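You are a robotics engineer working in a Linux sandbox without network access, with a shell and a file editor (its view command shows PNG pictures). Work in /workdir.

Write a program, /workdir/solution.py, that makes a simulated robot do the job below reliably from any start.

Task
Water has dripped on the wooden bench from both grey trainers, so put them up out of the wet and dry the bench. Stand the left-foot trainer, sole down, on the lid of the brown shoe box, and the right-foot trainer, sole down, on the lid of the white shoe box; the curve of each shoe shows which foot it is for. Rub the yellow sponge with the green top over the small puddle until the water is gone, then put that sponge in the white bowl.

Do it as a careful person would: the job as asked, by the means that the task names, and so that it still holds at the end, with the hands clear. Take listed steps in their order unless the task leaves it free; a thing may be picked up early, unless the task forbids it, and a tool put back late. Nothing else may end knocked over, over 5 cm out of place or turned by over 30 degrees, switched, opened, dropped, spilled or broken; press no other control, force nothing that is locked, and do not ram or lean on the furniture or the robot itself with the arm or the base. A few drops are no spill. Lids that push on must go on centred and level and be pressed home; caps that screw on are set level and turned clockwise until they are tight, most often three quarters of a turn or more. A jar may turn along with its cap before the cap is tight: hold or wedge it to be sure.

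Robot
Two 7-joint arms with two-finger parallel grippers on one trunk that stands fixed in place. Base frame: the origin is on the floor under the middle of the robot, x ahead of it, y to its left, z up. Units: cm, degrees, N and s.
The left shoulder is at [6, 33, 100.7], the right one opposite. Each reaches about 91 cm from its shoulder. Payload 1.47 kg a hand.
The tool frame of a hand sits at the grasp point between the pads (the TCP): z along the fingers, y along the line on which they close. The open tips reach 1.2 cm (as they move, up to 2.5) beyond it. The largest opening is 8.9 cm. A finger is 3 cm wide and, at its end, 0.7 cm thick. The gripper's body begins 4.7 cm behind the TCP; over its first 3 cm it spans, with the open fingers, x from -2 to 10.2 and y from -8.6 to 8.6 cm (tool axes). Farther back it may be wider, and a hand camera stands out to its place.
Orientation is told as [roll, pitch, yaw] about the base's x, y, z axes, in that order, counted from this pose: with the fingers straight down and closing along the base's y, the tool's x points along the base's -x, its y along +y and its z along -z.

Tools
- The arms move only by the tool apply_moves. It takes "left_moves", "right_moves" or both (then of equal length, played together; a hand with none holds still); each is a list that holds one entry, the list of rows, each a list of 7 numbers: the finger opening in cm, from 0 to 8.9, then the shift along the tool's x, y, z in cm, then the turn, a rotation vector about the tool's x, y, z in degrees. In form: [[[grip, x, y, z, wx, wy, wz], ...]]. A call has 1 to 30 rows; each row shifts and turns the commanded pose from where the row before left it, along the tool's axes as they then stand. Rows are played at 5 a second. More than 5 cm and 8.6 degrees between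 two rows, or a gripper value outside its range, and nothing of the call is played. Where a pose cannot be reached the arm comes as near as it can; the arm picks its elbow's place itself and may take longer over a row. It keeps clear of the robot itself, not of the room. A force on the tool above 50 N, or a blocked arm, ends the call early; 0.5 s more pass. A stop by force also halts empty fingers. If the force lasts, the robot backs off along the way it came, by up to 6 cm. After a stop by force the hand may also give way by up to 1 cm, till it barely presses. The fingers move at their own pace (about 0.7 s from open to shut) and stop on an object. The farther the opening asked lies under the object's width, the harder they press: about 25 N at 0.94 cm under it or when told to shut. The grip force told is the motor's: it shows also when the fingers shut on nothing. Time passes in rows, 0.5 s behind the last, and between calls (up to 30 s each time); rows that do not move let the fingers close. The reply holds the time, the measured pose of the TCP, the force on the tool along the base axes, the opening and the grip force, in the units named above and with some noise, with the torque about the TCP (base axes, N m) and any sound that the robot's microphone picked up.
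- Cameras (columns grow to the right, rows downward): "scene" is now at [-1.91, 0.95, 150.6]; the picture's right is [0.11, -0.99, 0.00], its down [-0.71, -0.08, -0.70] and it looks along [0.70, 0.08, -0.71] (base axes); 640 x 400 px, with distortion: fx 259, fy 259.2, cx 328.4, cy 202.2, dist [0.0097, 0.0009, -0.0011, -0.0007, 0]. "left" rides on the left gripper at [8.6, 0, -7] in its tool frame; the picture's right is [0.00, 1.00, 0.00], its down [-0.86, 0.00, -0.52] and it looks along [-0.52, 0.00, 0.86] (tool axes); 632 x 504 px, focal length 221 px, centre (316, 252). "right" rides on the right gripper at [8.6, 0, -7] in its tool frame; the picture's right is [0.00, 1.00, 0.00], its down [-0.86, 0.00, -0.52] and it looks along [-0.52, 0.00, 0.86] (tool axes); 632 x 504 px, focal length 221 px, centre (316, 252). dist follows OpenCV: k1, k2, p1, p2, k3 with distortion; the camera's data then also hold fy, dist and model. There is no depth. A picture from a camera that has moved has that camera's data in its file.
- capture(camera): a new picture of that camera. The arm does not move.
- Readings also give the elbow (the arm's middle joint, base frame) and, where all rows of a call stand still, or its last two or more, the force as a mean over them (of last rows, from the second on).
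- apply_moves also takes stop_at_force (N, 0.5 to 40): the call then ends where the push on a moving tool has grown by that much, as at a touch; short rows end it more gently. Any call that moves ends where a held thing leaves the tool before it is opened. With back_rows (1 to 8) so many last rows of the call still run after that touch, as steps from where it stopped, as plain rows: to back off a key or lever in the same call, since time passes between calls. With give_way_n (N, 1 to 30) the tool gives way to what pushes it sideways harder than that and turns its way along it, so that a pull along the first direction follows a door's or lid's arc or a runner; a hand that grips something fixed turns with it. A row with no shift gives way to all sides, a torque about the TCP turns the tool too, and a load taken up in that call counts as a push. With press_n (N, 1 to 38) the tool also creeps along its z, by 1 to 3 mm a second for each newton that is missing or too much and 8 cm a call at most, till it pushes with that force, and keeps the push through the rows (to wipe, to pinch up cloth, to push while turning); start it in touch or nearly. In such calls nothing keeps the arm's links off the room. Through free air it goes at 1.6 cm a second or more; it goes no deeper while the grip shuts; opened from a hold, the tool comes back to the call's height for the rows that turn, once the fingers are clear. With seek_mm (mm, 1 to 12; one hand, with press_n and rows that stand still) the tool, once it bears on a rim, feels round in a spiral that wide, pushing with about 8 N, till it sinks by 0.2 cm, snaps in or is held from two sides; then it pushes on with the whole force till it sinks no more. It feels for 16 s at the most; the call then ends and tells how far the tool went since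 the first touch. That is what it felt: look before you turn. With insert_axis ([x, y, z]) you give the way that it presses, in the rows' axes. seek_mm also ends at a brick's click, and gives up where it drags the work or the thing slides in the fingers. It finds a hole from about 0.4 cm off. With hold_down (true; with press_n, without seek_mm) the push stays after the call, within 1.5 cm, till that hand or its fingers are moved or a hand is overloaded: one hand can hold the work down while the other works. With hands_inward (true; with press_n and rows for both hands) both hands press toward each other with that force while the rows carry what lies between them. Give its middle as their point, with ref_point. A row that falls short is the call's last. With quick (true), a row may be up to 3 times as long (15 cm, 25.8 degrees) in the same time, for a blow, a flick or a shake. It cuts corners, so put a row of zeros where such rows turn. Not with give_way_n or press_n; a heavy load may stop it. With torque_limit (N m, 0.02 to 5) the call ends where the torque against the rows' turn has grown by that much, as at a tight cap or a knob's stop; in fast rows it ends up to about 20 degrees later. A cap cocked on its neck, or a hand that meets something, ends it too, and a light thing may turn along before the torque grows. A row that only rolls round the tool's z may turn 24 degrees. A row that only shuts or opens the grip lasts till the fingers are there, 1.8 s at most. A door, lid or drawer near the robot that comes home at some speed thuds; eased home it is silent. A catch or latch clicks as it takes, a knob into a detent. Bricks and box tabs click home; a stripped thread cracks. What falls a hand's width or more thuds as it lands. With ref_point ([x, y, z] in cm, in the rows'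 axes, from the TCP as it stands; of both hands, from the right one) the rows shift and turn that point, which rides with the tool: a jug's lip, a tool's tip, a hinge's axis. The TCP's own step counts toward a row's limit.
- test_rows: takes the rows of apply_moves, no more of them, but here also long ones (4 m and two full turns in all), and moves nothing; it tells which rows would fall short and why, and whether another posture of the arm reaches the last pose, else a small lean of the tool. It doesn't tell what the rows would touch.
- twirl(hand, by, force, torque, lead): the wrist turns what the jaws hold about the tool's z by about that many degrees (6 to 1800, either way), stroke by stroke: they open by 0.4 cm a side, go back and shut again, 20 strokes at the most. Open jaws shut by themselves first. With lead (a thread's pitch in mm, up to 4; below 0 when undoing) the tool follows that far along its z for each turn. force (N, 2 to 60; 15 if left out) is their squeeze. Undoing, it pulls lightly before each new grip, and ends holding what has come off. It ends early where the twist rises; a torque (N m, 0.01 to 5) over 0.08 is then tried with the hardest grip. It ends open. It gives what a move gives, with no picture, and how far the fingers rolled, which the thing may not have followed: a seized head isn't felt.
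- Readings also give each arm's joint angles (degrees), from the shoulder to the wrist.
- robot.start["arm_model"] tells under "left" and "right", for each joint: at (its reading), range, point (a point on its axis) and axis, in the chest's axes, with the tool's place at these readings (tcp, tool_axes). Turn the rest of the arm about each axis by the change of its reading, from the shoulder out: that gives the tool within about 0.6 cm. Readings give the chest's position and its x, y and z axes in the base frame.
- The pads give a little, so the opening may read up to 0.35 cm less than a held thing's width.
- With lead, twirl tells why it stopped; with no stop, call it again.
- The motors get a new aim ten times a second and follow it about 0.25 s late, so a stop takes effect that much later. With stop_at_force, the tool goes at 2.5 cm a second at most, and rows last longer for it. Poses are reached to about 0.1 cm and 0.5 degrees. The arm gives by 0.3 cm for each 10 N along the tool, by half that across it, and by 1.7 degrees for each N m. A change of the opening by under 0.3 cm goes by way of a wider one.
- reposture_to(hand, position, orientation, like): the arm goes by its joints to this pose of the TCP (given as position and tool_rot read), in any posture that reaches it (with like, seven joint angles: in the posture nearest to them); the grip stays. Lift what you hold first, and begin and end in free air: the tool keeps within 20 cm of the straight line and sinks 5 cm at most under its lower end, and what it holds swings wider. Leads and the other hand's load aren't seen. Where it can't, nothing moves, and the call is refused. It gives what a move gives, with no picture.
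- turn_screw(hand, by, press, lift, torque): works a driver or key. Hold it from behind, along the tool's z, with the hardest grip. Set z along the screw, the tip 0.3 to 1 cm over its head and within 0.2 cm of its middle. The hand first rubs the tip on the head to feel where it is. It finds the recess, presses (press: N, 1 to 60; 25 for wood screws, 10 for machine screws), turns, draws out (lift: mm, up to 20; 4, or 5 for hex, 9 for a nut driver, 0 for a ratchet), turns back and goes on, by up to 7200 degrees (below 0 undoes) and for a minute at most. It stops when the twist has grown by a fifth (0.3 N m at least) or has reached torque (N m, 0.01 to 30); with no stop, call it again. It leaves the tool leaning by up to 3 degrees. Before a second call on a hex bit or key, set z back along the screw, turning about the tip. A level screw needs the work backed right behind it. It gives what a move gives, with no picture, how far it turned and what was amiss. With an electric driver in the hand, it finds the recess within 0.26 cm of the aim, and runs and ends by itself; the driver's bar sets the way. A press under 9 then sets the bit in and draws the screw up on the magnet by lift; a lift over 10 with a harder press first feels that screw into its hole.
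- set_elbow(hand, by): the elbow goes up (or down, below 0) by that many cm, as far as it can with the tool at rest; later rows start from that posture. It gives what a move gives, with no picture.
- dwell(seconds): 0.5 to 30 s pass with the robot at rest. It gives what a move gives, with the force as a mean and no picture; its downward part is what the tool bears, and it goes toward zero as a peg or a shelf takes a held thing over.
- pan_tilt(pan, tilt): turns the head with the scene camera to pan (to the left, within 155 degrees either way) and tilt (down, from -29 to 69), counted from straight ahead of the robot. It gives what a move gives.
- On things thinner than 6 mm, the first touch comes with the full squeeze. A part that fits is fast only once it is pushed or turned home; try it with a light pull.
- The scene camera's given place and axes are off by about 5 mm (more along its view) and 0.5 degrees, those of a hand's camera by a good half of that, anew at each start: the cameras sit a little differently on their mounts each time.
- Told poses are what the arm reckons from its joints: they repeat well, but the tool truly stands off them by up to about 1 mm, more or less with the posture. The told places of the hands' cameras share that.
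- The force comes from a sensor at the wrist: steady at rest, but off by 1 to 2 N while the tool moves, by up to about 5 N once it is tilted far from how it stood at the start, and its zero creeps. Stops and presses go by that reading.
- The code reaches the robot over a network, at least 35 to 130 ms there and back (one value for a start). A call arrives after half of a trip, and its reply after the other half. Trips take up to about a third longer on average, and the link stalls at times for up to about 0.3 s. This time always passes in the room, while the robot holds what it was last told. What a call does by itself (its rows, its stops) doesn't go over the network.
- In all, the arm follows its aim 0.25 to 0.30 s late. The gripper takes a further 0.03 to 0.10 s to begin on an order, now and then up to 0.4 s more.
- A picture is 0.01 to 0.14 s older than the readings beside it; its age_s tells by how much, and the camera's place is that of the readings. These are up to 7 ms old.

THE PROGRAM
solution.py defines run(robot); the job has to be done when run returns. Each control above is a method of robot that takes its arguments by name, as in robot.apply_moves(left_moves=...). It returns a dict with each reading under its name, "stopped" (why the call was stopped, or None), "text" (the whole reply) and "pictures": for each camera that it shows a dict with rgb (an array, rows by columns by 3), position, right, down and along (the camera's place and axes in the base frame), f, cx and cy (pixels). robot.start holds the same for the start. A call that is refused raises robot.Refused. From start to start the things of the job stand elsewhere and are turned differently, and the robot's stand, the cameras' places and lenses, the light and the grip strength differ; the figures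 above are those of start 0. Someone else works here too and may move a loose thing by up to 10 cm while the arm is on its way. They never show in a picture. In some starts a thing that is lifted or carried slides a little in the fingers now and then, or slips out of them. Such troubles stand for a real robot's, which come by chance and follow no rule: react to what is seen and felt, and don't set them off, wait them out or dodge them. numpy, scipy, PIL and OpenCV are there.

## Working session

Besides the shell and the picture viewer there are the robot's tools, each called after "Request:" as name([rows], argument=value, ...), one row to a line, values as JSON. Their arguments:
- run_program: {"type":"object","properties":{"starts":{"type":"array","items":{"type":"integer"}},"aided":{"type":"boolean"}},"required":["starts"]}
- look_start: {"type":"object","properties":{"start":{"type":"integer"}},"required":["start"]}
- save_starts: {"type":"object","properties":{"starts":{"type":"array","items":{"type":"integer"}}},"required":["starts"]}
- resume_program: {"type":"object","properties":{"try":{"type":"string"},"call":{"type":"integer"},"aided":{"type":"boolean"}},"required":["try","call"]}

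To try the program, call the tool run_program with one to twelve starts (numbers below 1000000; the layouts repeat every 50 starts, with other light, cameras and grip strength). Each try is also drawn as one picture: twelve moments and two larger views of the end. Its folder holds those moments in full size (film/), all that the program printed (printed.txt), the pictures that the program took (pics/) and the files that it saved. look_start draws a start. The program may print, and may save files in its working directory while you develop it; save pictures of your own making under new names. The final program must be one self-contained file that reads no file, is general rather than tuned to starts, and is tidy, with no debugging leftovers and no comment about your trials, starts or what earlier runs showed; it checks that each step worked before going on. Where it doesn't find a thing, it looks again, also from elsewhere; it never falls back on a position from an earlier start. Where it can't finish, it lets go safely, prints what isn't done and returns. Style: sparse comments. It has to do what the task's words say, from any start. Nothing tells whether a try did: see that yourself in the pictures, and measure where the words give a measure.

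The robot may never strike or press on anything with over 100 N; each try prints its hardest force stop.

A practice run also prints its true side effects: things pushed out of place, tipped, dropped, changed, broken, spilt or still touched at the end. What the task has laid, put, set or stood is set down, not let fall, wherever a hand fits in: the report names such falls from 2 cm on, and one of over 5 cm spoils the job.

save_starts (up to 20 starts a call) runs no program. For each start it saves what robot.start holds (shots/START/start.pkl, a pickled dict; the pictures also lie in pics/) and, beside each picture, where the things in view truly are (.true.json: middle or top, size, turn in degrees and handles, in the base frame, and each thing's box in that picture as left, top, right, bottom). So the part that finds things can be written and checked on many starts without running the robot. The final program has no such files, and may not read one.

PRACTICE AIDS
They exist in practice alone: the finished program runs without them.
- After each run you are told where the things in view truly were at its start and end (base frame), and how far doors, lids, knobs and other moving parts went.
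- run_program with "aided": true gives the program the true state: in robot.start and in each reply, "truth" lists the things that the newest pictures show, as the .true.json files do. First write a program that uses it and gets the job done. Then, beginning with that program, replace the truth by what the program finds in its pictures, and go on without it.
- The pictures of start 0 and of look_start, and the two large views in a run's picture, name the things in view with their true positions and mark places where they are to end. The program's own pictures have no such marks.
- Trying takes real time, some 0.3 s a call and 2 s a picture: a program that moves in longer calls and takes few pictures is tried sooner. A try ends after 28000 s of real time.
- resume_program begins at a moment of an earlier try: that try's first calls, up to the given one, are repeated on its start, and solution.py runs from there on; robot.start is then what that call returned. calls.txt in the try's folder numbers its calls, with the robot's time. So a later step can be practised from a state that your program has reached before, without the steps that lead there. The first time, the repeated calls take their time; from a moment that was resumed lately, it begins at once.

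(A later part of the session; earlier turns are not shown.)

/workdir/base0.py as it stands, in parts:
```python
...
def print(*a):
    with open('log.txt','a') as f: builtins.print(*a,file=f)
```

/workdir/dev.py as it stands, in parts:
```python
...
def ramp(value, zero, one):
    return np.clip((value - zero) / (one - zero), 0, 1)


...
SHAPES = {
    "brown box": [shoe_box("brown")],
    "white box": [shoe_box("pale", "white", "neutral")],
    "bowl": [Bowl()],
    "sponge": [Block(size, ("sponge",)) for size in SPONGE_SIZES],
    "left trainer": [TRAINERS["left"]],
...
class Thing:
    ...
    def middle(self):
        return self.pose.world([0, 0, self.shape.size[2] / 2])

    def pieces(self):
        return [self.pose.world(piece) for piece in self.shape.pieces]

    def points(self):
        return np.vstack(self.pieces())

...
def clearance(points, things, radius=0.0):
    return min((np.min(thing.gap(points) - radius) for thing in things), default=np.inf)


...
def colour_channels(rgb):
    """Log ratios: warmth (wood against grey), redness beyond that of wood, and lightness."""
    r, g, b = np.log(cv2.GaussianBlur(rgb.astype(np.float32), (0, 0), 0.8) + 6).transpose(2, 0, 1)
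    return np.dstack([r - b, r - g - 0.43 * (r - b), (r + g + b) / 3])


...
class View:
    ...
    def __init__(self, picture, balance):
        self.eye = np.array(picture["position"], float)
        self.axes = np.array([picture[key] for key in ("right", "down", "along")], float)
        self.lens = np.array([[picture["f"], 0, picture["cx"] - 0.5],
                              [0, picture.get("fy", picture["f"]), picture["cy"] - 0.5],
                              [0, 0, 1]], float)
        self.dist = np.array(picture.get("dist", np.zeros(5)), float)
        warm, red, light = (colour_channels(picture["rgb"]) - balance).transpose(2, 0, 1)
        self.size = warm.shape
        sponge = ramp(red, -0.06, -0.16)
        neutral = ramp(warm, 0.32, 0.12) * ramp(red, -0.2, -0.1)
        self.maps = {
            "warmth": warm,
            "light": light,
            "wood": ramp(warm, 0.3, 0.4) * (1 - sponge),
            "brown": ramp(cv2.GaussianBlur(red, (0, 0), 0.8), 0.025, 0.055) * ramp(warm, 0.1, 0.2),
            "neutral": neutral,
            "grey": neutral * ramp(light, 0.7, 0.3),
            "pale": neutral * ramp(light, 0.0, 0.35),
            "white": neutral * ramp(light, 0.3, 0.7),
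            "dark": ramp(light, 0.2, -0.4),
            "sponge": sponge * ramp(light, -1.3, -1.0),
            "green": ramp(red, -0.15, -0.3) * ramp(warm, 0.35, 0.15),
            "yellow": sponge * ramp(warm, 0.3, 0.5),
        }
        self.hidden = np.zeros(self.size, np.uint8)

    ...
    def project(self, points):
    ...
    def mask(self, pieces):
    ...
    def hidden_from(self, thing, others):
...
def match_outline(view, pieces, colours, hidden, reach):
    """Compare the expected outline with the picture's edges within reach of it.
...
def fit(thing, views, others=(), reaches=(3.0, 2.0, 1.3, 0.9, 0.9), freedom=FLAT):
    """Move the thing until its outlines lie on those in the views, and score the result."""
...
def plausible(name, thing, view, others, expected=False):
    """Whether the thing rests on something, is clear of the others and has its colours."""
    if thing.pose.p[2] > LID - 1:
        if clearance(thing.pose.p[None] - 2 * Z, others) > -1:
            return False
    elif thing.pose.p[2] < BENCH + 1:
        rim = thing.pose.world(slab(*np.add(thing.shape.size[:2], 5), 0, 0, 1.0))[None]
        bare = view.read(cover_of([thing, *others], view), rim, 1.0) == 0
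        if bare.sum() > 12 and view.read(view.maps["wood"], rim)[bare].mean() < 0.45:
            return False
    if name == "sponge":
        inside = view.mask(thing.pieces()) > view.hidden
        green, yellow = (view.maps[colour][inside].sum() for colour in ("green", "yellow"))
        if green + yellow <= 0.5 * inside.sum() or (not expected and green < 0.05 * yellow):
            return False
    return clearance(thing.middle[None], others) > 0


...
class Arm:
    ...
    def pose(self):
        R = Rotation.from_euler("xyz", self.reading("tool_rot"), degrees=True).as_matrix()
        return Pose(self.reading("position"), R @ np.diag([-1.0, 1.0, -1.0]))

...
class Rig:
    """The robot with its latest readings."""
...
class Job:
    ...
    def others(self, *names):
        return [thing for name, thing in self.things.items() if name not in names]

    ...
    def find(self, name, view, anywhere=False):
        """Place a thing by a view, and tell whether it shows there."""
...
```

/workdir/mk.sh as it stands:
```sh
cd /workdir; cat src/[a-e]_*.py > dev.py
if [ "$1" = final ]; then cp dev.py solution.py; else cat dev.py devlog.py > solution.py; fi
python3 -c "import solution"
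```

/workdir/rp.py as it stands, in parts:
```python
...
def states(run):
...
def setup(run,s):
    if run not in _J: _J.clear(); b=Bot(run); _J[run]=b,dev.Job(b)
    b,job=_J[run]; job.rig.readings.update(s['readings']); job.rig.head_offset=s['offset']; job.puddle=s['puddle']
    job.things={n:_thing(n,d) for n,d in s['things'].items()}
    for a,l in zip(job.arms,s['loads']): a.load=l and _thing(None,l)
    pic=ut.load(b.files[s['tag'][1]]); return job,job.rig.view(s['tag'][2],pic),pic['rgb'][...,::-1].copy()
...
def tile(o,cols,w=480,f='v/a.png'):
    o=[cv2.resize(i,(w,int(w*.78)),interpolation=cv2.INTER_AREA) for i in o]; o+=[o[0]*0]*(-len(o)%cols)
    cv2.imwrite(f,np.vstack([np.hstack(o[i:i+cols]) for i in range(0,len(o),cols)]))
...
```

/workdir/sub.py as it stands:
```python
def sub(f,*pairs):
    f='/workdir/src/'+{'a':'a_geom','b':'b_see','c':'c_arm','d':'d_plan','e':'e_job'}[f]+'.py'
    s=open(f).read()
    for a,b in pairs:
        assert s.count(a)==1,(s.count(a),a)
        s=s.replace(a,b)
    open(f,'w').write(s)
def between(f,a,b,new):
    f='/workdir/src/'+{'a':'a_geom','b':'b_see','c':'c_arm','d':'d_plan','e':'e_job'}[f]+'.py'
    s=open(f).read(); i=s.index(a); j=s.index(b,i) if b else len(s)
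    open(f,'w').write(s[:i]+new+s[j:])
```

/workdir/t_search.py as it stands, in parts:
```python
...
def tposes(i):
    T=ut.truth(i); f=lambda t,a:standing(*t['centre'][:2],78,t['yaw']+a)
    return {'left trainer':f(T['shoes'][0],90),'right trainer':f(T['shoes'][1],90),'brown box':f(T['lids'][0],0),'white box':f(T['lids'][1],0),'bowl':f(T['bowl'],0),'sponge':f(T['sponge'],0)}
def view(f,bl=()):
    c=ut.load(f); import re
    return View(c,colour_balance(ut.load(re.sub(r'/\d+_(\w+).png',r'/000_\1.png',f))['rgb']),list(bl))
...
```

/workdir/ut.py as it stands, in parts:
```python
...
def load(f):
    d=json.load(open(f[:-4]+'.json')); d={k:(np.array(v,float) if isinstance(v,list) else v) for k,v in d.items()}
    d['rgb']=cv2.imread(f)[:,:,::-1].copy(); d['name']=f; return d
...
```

```bash
cd /workdir && cat > t_br.py <<'E'
from rp import *
o=[]
for run,call in (('011_start50',4),('011_start54',4),('011_start60',4),('011_start69',4)):
    s=[s for s in states(run) if s['tag'][0]==call][-1]
    job,v,im=setup(run,s); t=job.things['brown box']
    m=dev.match_outline(v,t.pieces(),t.shape.outlines[0][1],v.hidden_from(t,job.others('brown box')),1.9)
    u=v.project(t.points()); c=u.mean(0).astype(int); sl=np.s_[c[1]-50:c[1]+50,c[0]-70:c[0]+70]
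    ch=dev.colour_channels(im[...,::-1])-job.rig.balance['scene']
    a=cv2.resize(np.clip(im[sl]*1.5,0,255).astype(np.uint8),None,fx=4,fy=4)
    for p,n,f in zip(*m[:3]):
        q=(v.project(p+n*np.nan_to_num(f))-(c-[70,50])+.5)*4; cv2.circle(a,tuple(q.astype(int)),2,(0,255,0) if np.isfinite(f) else (0,0,255),-1)
    g=lambda x:cv2.cvtColor((255*np.clip(x[sl],0,1)).astype(np.uint8),8)
    o+=[a,g(v.maps['brown']),g(ch[...,1]*5+.3),g(ch[...,2]*.7+.7)]
    print(run,round(t.score,2),'fill',round(m[4],2),'found',np.isfinite(m[2]).mean().round(2))
tile(o,4,340)
E
python3 t_br.py
```

```text
011_start50 0.0 fill 0.68 found 0.91
011_start54 0.0 fill 0.68 found 0.88
011_start60 0.0 fill 0.7 found 0.89
011_start69 replay ended 52 52 AttributeError("'Pose' object has no attribute 'pose'")
011_start69 0.0 fill 0.8 found 0.88
```

View /workdir/v/a.png

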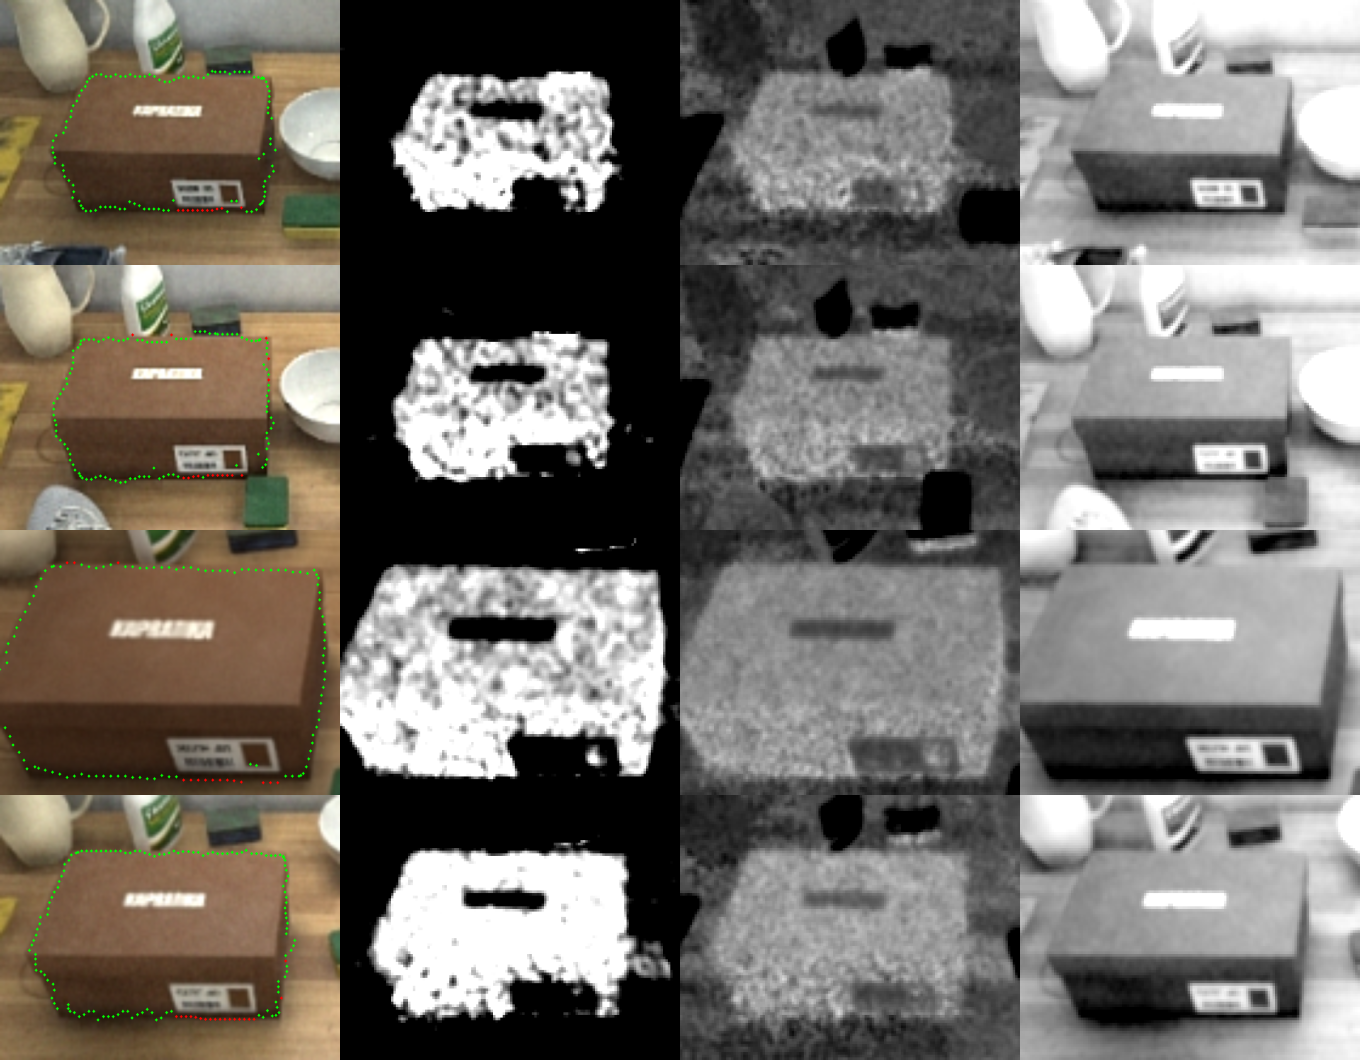

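```bash
cd /workdir && sed -n 1,40p t_search.py | cut -c1-200; cat > t_br2.py <<'E'
import pickle,numpy as np,cv2,dev
from t_search import tposes
for i in range(20):
    st=pickle.load(open(f'shots/{i}/start.pkl','rb'))
    class B: start=st
    rig=dev.Rig(B); T=tposes(i); out=[]
    for cam in('scene','left'):
        pic=st['pictures'][cam]; v=rig.view(cam,pic); ch=dev.colour_channels(pic['rgb'])-rig.balance[cam]
        t=T['brown box']; t=t if isinstance(t,dev.Thing) else dev.Thing(dev.SHAPES['brown box'][0],t)
        m=cv2.erode(v.mask(t.pieces()),np.ones((7,7)))>v.hidden; m&=ch[...,0]>.2
        w=(ch[...,0]>.3)&(cv2.dilate(v.mask(t.pieces()),np.ones((7,7)))==0); r=cv2.GaussianBlur(ch[...,1],(0,0),1.2)
        out.append('box %s wood %s all %.3f'%(np.percentile(r[m],[10,50]).round(3) if m.sum()>50 else '-',np.percentile(r[w],[50,90]).round(3),np.median(r[ch[...,0]>.3])))
    print(i,' | '.join(out))
E
python3 t_br2.py
```

```text
import dev,ut,glob,time,sys,numpy as np
from dev import *
def tposes(i):
    T=ut.truth(i); f=lambda t,a:standing(*t['centre'][:2],78,t['yaw']+a)
    return {'left trainer':f(T['shoes'][0],90),'right trainer':f(T['shoes'][1],90),'brown box':f(T['lids'][0],0),'white box':f(T['lids'][1],0),'bowl':f(T['bowl'],0),'sponge':f(T['sponge'],0)}
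def view(f,bl=()):
    c=ut.load(f); import re
    return View(c,colour_balance(ut.load(re.sub(r'/\d+_(\w+).png',r'/000_\1.png',f))['rgb']),list(bl))
if __name__=='__main__':
  for i,f in ((18,'runs/003_start18/pics/107_scene.png'),(13,'shots/13/pics/000_scene.png'),(12,'shots/12/pics/000_scene.png')):
    v=view(f); T=tposes(i)
    for n in SHAPES:
        t0=time.time(); r=search(n,v)
        print(i,n,'%.1fs'%(time.time()-t0),[(np.round(t.pose.p[:2]-T[n].p[:2],1).tolist(),round(wrap(t.pose.heading-T[n].heading)),round(float(t.score),2)) for t in r[:4]])
0 box [0.055 0.059] wood [0.007 0.028] all 0.007 | box [0.042 0.056] wood [0.007 0.028] all 0.009
1 box [0.042 0.055] wood [0.005 0.024] all 0.006 | box [0.047 0.057] wood [0.005 0.026] all 0.007
2 box [0.045 0.054] wood [0.005 0.025] all 0.006 | box [0.043 0.052] wood [0.003 0.025] all 0.005
3 box [0.037 0.05 ] wood [0.006 0.028] all 0.007 | box [0.042 0.051] wood [0.006 0.027] all 0.009
4 box [0.038 0.052] wood [0.004 0.024] all 0.005 | box [0.041 0.051] wood [0.005 0.027] all 0.007
5 box [0.043 0.058] wood [0.005 0.026] all 0.006 | box [0.046 0.057] wood [0.007 0.028] all 0.009
6 box [0.044 0.052] wood [0.004 0.025] all 0.005 | box [0.039 0.049] wood [0.001 0.023] all 0.004
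7 box [0.024 0.063] wood [0.005 0.027] all 0.006 | box [0.047 0.059] wood [0.007 0.029] all 0.010
8 box [0.042 0.053] wood [0.006 0.027] all 0.007 | box [0.041 0.05 ] wood [0.002 0.024] all 0.004
9 box [0.015 0.051] wood [0.006 0.029] all 0.007 | box [0.044 0.061] wood [0.008 0.03 ] all 0.010
10 box [0.041 0.053] wood [0.005 0.028] all 0.007 | box [0.04  0.049] wood [0.002 0.024] all 0.004
11 box [0.04 0.06] wood [0.007 0.027] all 0.008 | box [0.048 0.056] wood [0.004 0.024] all 0.007
12 box [0.044 0.06 ] wood [0.006 0.028] all 0.007 | box [0.04  0.061] wood [0.004 0.027] all 0.006
13 box [0.043 0.058] wood [0.004 0.025] all 0.006 | box [0.043 0.059] wood [0.004 0.027] all 0.006
14 box [0.039 0.057] wood [0.004 0.026] all 0.006 | box [0.042 0.055] wood [0.004 0.027] all 0.006
15 box [0.034 0.058] wood [0.006 0.028] all 0.007 | box [0.044 0.062] wood [0.006 0.031] all 0.008
16 box [0.039 0.059] wood [0.006 0.028] all 0.007 | box [0.041 0.056] wood [0.005 0.027] all 0.006
17 box [0.012 0.042] wood [0.004 0.027] all 0.004 | box [0.044 0.06 ] wood [0.006 0.028] all 0.008
18 box [0.042 0.054] wood [0.005 0.025] all 0.007 | box [0.042 0.052] wood [0.006 0.028] all 0.008
19 box [0.025 0.052] wood [0.007 0.028] all 0.008 | box [0.04 0.05] wood [0.003 0.025] all 0.005
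```

```bash
cd /workdir && python3 - <<'E'
from sub import *
sub('b',('''ramp(cv2.GaussianBlur(red, (0, 0), 0.8), 0.025, 0.055) * ramp(warm, 0.1, 0.2),''','''ramp(tan, 0.024, 0.05) * ramp(warm, 0.1, 0.2),'''),
('''        self.maps = {''','''        tan = cv2.GaussianBlur(red, (0, 0), 1.0) + 0.015 * ramp(light, 0.0, -0.35)
        self.maps = {'''),
('''    return clearance(thing.middle[None], others) > 0
''','''    level_with = [other for other in others if abs(other.pose.p[2] - thing.pose.p[2]) < 8]
    return clearance(thing.middle[None], level_with) > 0
'''))
E
sh mk.sh; python3 t_br.py >/dev/null; cat > t_sp.py <<'E'
from rp import *
for run in ('011_start50','011_start54','011_start60','011_start69'):
    n=0
    for s in states(run):
        if s['name']=='sponge' and (s['tag'][2]!='scene' or s['any']) and n<5:
            n+=1; job,v,im=setup(run,s); job.find('sponge',v,s['any']); t=dev.fit(dev.Thing(dev.SHAPES['sponge'][0],job.things['sponge'].pose),[v],job.others('sponge'))
            m=dev.match_outline(v,t.pieces(),('sponge',),v.hidden,1.0)
            if m: print(run,s['tag'],round(t.score,2),np.nanpercentile(m[2],[10,50,90]).round(2),round(m[4],2),round(np.linalg.norm(v.eye-t.middle)))
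E
python3 t_sp.py; grep -h -A12 '"sponge"' shots/0/pics/000_scene.true.json | tr -d ' \n' | cut -c1-300
```

```text
011_start50 (4, 0, 'scene') 0.93 [0.   0.24 0.24] 0.96 102
011_start50 (50, 19, 'left') 0.7 [0.24 0.33 0.33] 1.0 30
011_start50 (54, 21, 'left') 0.77 [0.16 0.24 0.32] 1.0 27
011_start50 (56, 22, 'left') 0.83 [-0.08  0.16  0.32] 0.98 18
011_start50 (60, 23, 'left') 0.0 [nan nan nan] 0.0 26
011_start54 (4, 0, 'scene') 0.88 [0.   0.22 0.45] 0.95 99
011_start54 (81, 30, 'right') 0.69 [0.16 0.32 0.32] 1.0 28
011_start54 (83, 31, 'right') 0.75 [0.16 0.24 0.24] 0.99 17
011_start60 (4, 0, 'scene') 0.96 [0.   0.16 0.16] 0.97 87
011_start60 (42, 15, 'left') 0.66 [0.24 0.32 0.4 ] 1.0 29
011_start60 (44, 16, 'left') 0.64 [0.16 0.32 0.32] 1.0 17
011_start60 (56, 20, 'left') 0.67 [0.24 0.32 0.4 ] 1.0 28
011_start60 (58, 21, 'left') 0.59 [0.24 0.32 0.32] 1.0 17
011_start69 (4, 0, 'scene') 0.97 [-0.22  0.    0.22] 0.92 100
011_start69 (45, 17, 'right') 0.76 [0.08 0.24 0.32] 1.0 28
011_start69 (47, 18, 'right') 0.69 [0.16 0.24 0.32] 0.96 16
{"time_s":0.0,"things":[{"name":"trainer","centre":[54.4,46.4,83.8],"size":[11.9,30.9,11.6],"yaw":-3.0,"tilt":0,"foot_top_z":[78.0,89.6],"box":[177,200,262,235]},{"name":"boxlid","centre":[82.0,31.0,88.2],"size":[31.9,19.9,3.6],"yaw":-90.0,"tilt":0,"foot_top_z":[86.4,90.0],"box":[233,140,321,177]},{
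numpy/lib/_nanfunctions_impl.py:1406: RuntimeWarning: All-NaN slice encountered
  return _nanquantile_unchecked(
```

View /workdir/v/a.png

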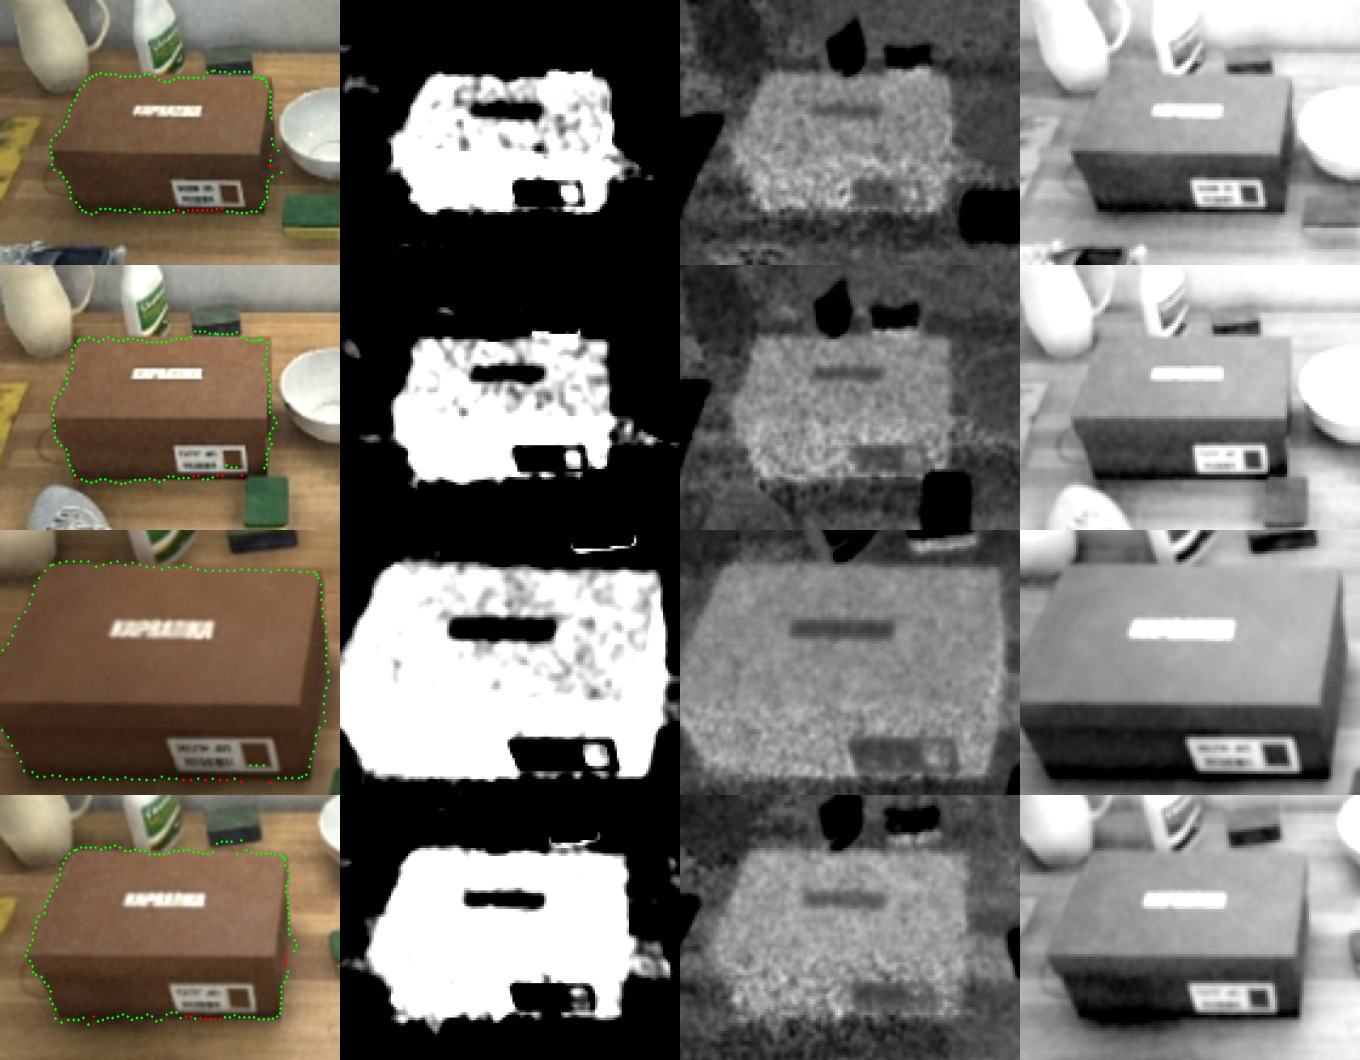

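```bash
cd /workdir && python3 - <<'E'
import json,glob
for i in (0,1,2,3,7):
    T=json.load(open(f'shots/{i}/pics/000_scene.true.json'))['things']
    print([(t['size'],t['foot_top_z']) for t in T if t['name']=='sponge'])
print([(t['name'],t['centre'],t['size']) for c in ('left','right') for t in json.load(open(f'shots/7/pics/000_{c}.true.json'))['things']][:24])
E
```

```text
Traceback (most recent call last):
  File "<stdin>", line 4, in <module>
KeyError: 'size'
```

```bash
cd /workdir && python3 - <<'E'
import json,glob
for i in (0,1,2,3,7):
    T=json.load(open(f'shots/{i}/pics/000_scene.true.json'))['things']
    print([t for t in T if t['name']=='sponge'])
print({t['name'] for f in glob.glob('shots/*/pics/*.true.json') for t in json.load(open(f))['things']})
E
```

```text
[{'name': 'sponge', 'centre': [70.4, 7.2, 79.6], 'corners': [[73.4, 2.7, 78.3], [73.4, 11.7, 79.7], [67.4, 11.6, 78.3], [67.4, 2.7, 78.3]], 'top_z': 81.2, 'box': [321, 188, 346, 206]}]
[{'name': 'sponge', 'centre': [59.7, 2.6, 79.6], 'corners': [[64.8, 0.8, 78.3], [63.3, 6.6, 79.7], [54.6, 4.4, 80.9], [56.1, -1.4, 78.3]], 'top_z': 81.2, 'box': [267, 221, 293, 250]}]
[{'name': 'sponge', 'centre': [56.4, -11.8, 79.6], 'corners': [[59.8, -16.0, 78.3], [58.9, -7.1, 78.3], [53.0, -7.7, 78.3], [53.9, -16.6, 80.9]], 'top_z': 81.2, 'box': [345, 164, 380, 189]}]
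[{'name': 'sponge', 'centre': [63.1, -3.7, 79.6], 'corners': [[68.3, -2.4, 79.7], [59.9, 0.6, 80.9], [57.9, -5.1, 79.7], [66.3, -8.0, 78.3]], 'top_z': 81.2, 'box': [332, 188, 359, 218]}]
[{'name': 'sponge', 'centre': [66.3, 9.1, 79.6], 'corners': [[70.8, 12.0, 79.7], [65.3, 14.4, 78.3], [61.8, 6.1, 78.3], [67.3, 3.8, 78.3]], 'top_z': 81.2, 'box': [281, 220, 313, 244]}]
{'shoe box', 'box lid', 'trainer', 'sponge', 'serving bowl', 'shoelace'}
```

```bash
cd /workdir && python3 - <<'E'
import json,glob
for i in (0,1,10):
    T=json.load(open(f'shots/{i}/pics/000_scene.true.json'))['things']
    print(str([t for t in T if t['name']=='shoelace'])[:420], [t['centre'] for t in T if t['name']=='trainer'])
E
cat runs/011_start69/printed.txt | cut -c1-300 | tail -8
```

```text
[] [[54.4, 46.4, 83.8], [53.7, -34.5, 83.8]]
[{'name': 'shoelace', 'centre': [50.9, 27.7, 84.9], 'corners': [[56.3, 29.0, 83.0], [51.1, 34.1, 84.4], [45.0, 26.4, 79.6], [46.2, 22.7, 83.0]], 'top_z': 87.6, 'box': [172, 243, 215, 287]}] [[51.0, 26.0, 83.8], [54.2, -44.8, 83.8]]
[{'name': 'shoelace', 'centre': [32.4, 38.8, 84.9], 'corners': [[38.0, 39.3, 83.0], [33.6, 45.1, 84.4], [26.4, 38.4, 79.6], [27.0, 34.6, 83.0]], 'top_z': 87.6, 'box': [161, 207, 203, 257]}, {'name': 'shoelace', 'centre': [26.5, -35.7, 83.8], 'corners': [[31.9, -33.8, 81.1], [23.7, -28.6, 87.4], [17.3, -39.7, 75.1], [29.6, -44.4, 80.9]], 'top_z': 87.6, 'box': [478, 245, 541, 320]}] [[32.3, 37.1, 83.8], [26.4, -30.4, 83.8]]
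    ~~~~~~~~~^^^^^
  File "solution.py", line 1192, in wipe
    shifts = strokes(hand @ arm.load.pose, water)
  File "solution.py", line 899, in strokes
    spots = sponge.pose.local(water)
            ^^^^^^^^^^^
AttributeError: 'Pose' object has no attribute 'pose'
```

```bash
cd /workdir && python3 - <<'E'
from rp import *
o=[]
for run,calls in (('011_start60',(30,32,34)),('011_start50',(38,40,42))):
    for c in calls:
        s=[s for s in states(run) if s['tag'][0]==c][0]; job,v,im=setup(run,s); o.append(np.clip(im*1.3,0,255).astype(np.uint8))
    st,rec=pickle.load(open(f'runs/{run}/rec.pkl','rb'))
    for i in range(calls[0]-2,calls[-1]+3):
        T=rec[i][2].get('truth',[])
        print(i+1,[t['corners'] for t in T if t['name']=='shoelace' and t['centre'][1]<0],[(t['centre'],t['foot_top_z'][0]) for t in T if t['name']=='trainer' and t['centre'][1]<0])
tile(o,3,460)
E
```

```text
29 [[[31.9, -32.5, 100.0], [23.4, -28.5, 105.4], [19.7, -40.3, 92.0], [29.7, -43.6, 100.1]]] [([26.3, -30.2, 102.3], 95.7)]
30 [[[31.9, -32.5, 100.0], [23.4, -28.5, 105.4], [19.7, -40.4, 92.0], [29.7, -43.6, 100.1]]] [([26.3, -30.2, 102.3], 95.7)]
31 [[[51.0, -23.8, 80.8], [49.0, -11.6, 104.6], [41.5, -9.3, 101.6], [42.4, -23.2, 106.2]]] [([45.4, -22.3, 103.5], 95.4)]
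32 [[[51.5, -23.7, 78.4], [49.0, -11.6, 104.7], [41.4, -9.3, 101.6], [41.3, -22.3, 104.7]]] [([45.4, -22.3, 103.5], 95.5)]
33 [[[69.6, -23.5, 92.7], [64.6, -9.9, 99.2], [58.6, -9.9, 94.0], [52.6, -20.9, 90.4]]] [([64.1, -22.5, 98.9], 92.9)]
34 [[[64.1, -9.8, 99.5], [58.6, -9.6, 94.0], [52.6, -20.9, 90.5], [69.6, -23.5, 92.7]]] [([64.1, -22.5, 98.9], 92.9)]
35 [[[70.1, -22.8, 90.6], [59.3, -3.7, 83.8], [52.7, -20.8, 90.3], [55.3, -23.0, 90.1]]] [([64.0, -22.6, 96.1], 90.1)]
36 [[[70.1, -22.8, 90.7], [59.7, -4.0, 83.8], [52.8, -20.8, 90.3], [55.3, -23.0, 90.1]]] [([64.0, -22.7, 96.0], 89.8)]
37 [[[70.1, -22.8, 90.7], [59.6, -3.9, 83.7], [52.8, -20.8, 90.3], [55.3, -23.0, 90.1]]] [([64.0, -22.7, 96.0], 89.8)]
37 [[[61.2, -46.3, 99.6], [59.9, -35.0, 99.9], [50.5, -34.0, 105.2], [51.5, -46.6, 91.2]]] [([53.9, -34.6, 102.1], 95.8)]
38 [[[61.2, -46.3, 99.6], [59.9, -35.0, 99.9], [50.4, -33.9, 105.2], [51.1, -46.5, 91.3]]] [([53.9, -34.6, 102.1], 95.8)]
39 [[[72.3, -14.1, 91.4], [62.9, -10.2, 100.5], [58.6, -21.0, 101.1], [65.8, -25.8, 106.8]]] [([63.5, -23.8, 103.5], 97.4)]
40 [[[71.8, -14.2, 91.3], [62.9, -10.3, 100.4], [58.5, -20.8, 100.8], [66.1, -25.7, 106.6]]] [([63.4, -23.8, 103.5], 97.4)]
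41 [[[87.0, -12.1, 95.6], [79.0, -9.3, 96.7], [75.2, -20.3, 97.4], [82.8, -24.6, 102.9]]] [([80.2, -22.8, 99.8], 94.0)]
42 [[[87.0, -12.1, 95.5], [79.0, -9.4, 96.7], [75.3, -20.5, 97.7], [82.8, -24.6, 102.9]]] [([80.2, -22.8, 99.8], 93.9)]
43 [[[88.6, -12.5, 91.9], [79.2, -8.4, 92.7], [74.8, -21.6, 93.2], [82.4, -24.6, 99.2]]] [([80.1, -22.8, 95.8], 89.9)]
44 [[[89.2, -13.3, 91.5], [79.7, -8.7, 93.4], [74.8, -20.5, 93.0], [82.6, -25.0, 99.0]]] [([80.1, -22.9, 95.8], 89.8)]
45 [[[91.8, -18.8, 91.0], [80.2, -8.8, 94.3], [75.0, -17.7, 90.9], [82.5, -25.1, 99.2]]] [([80.2, -22.9, 95.8], 89.9)]
```

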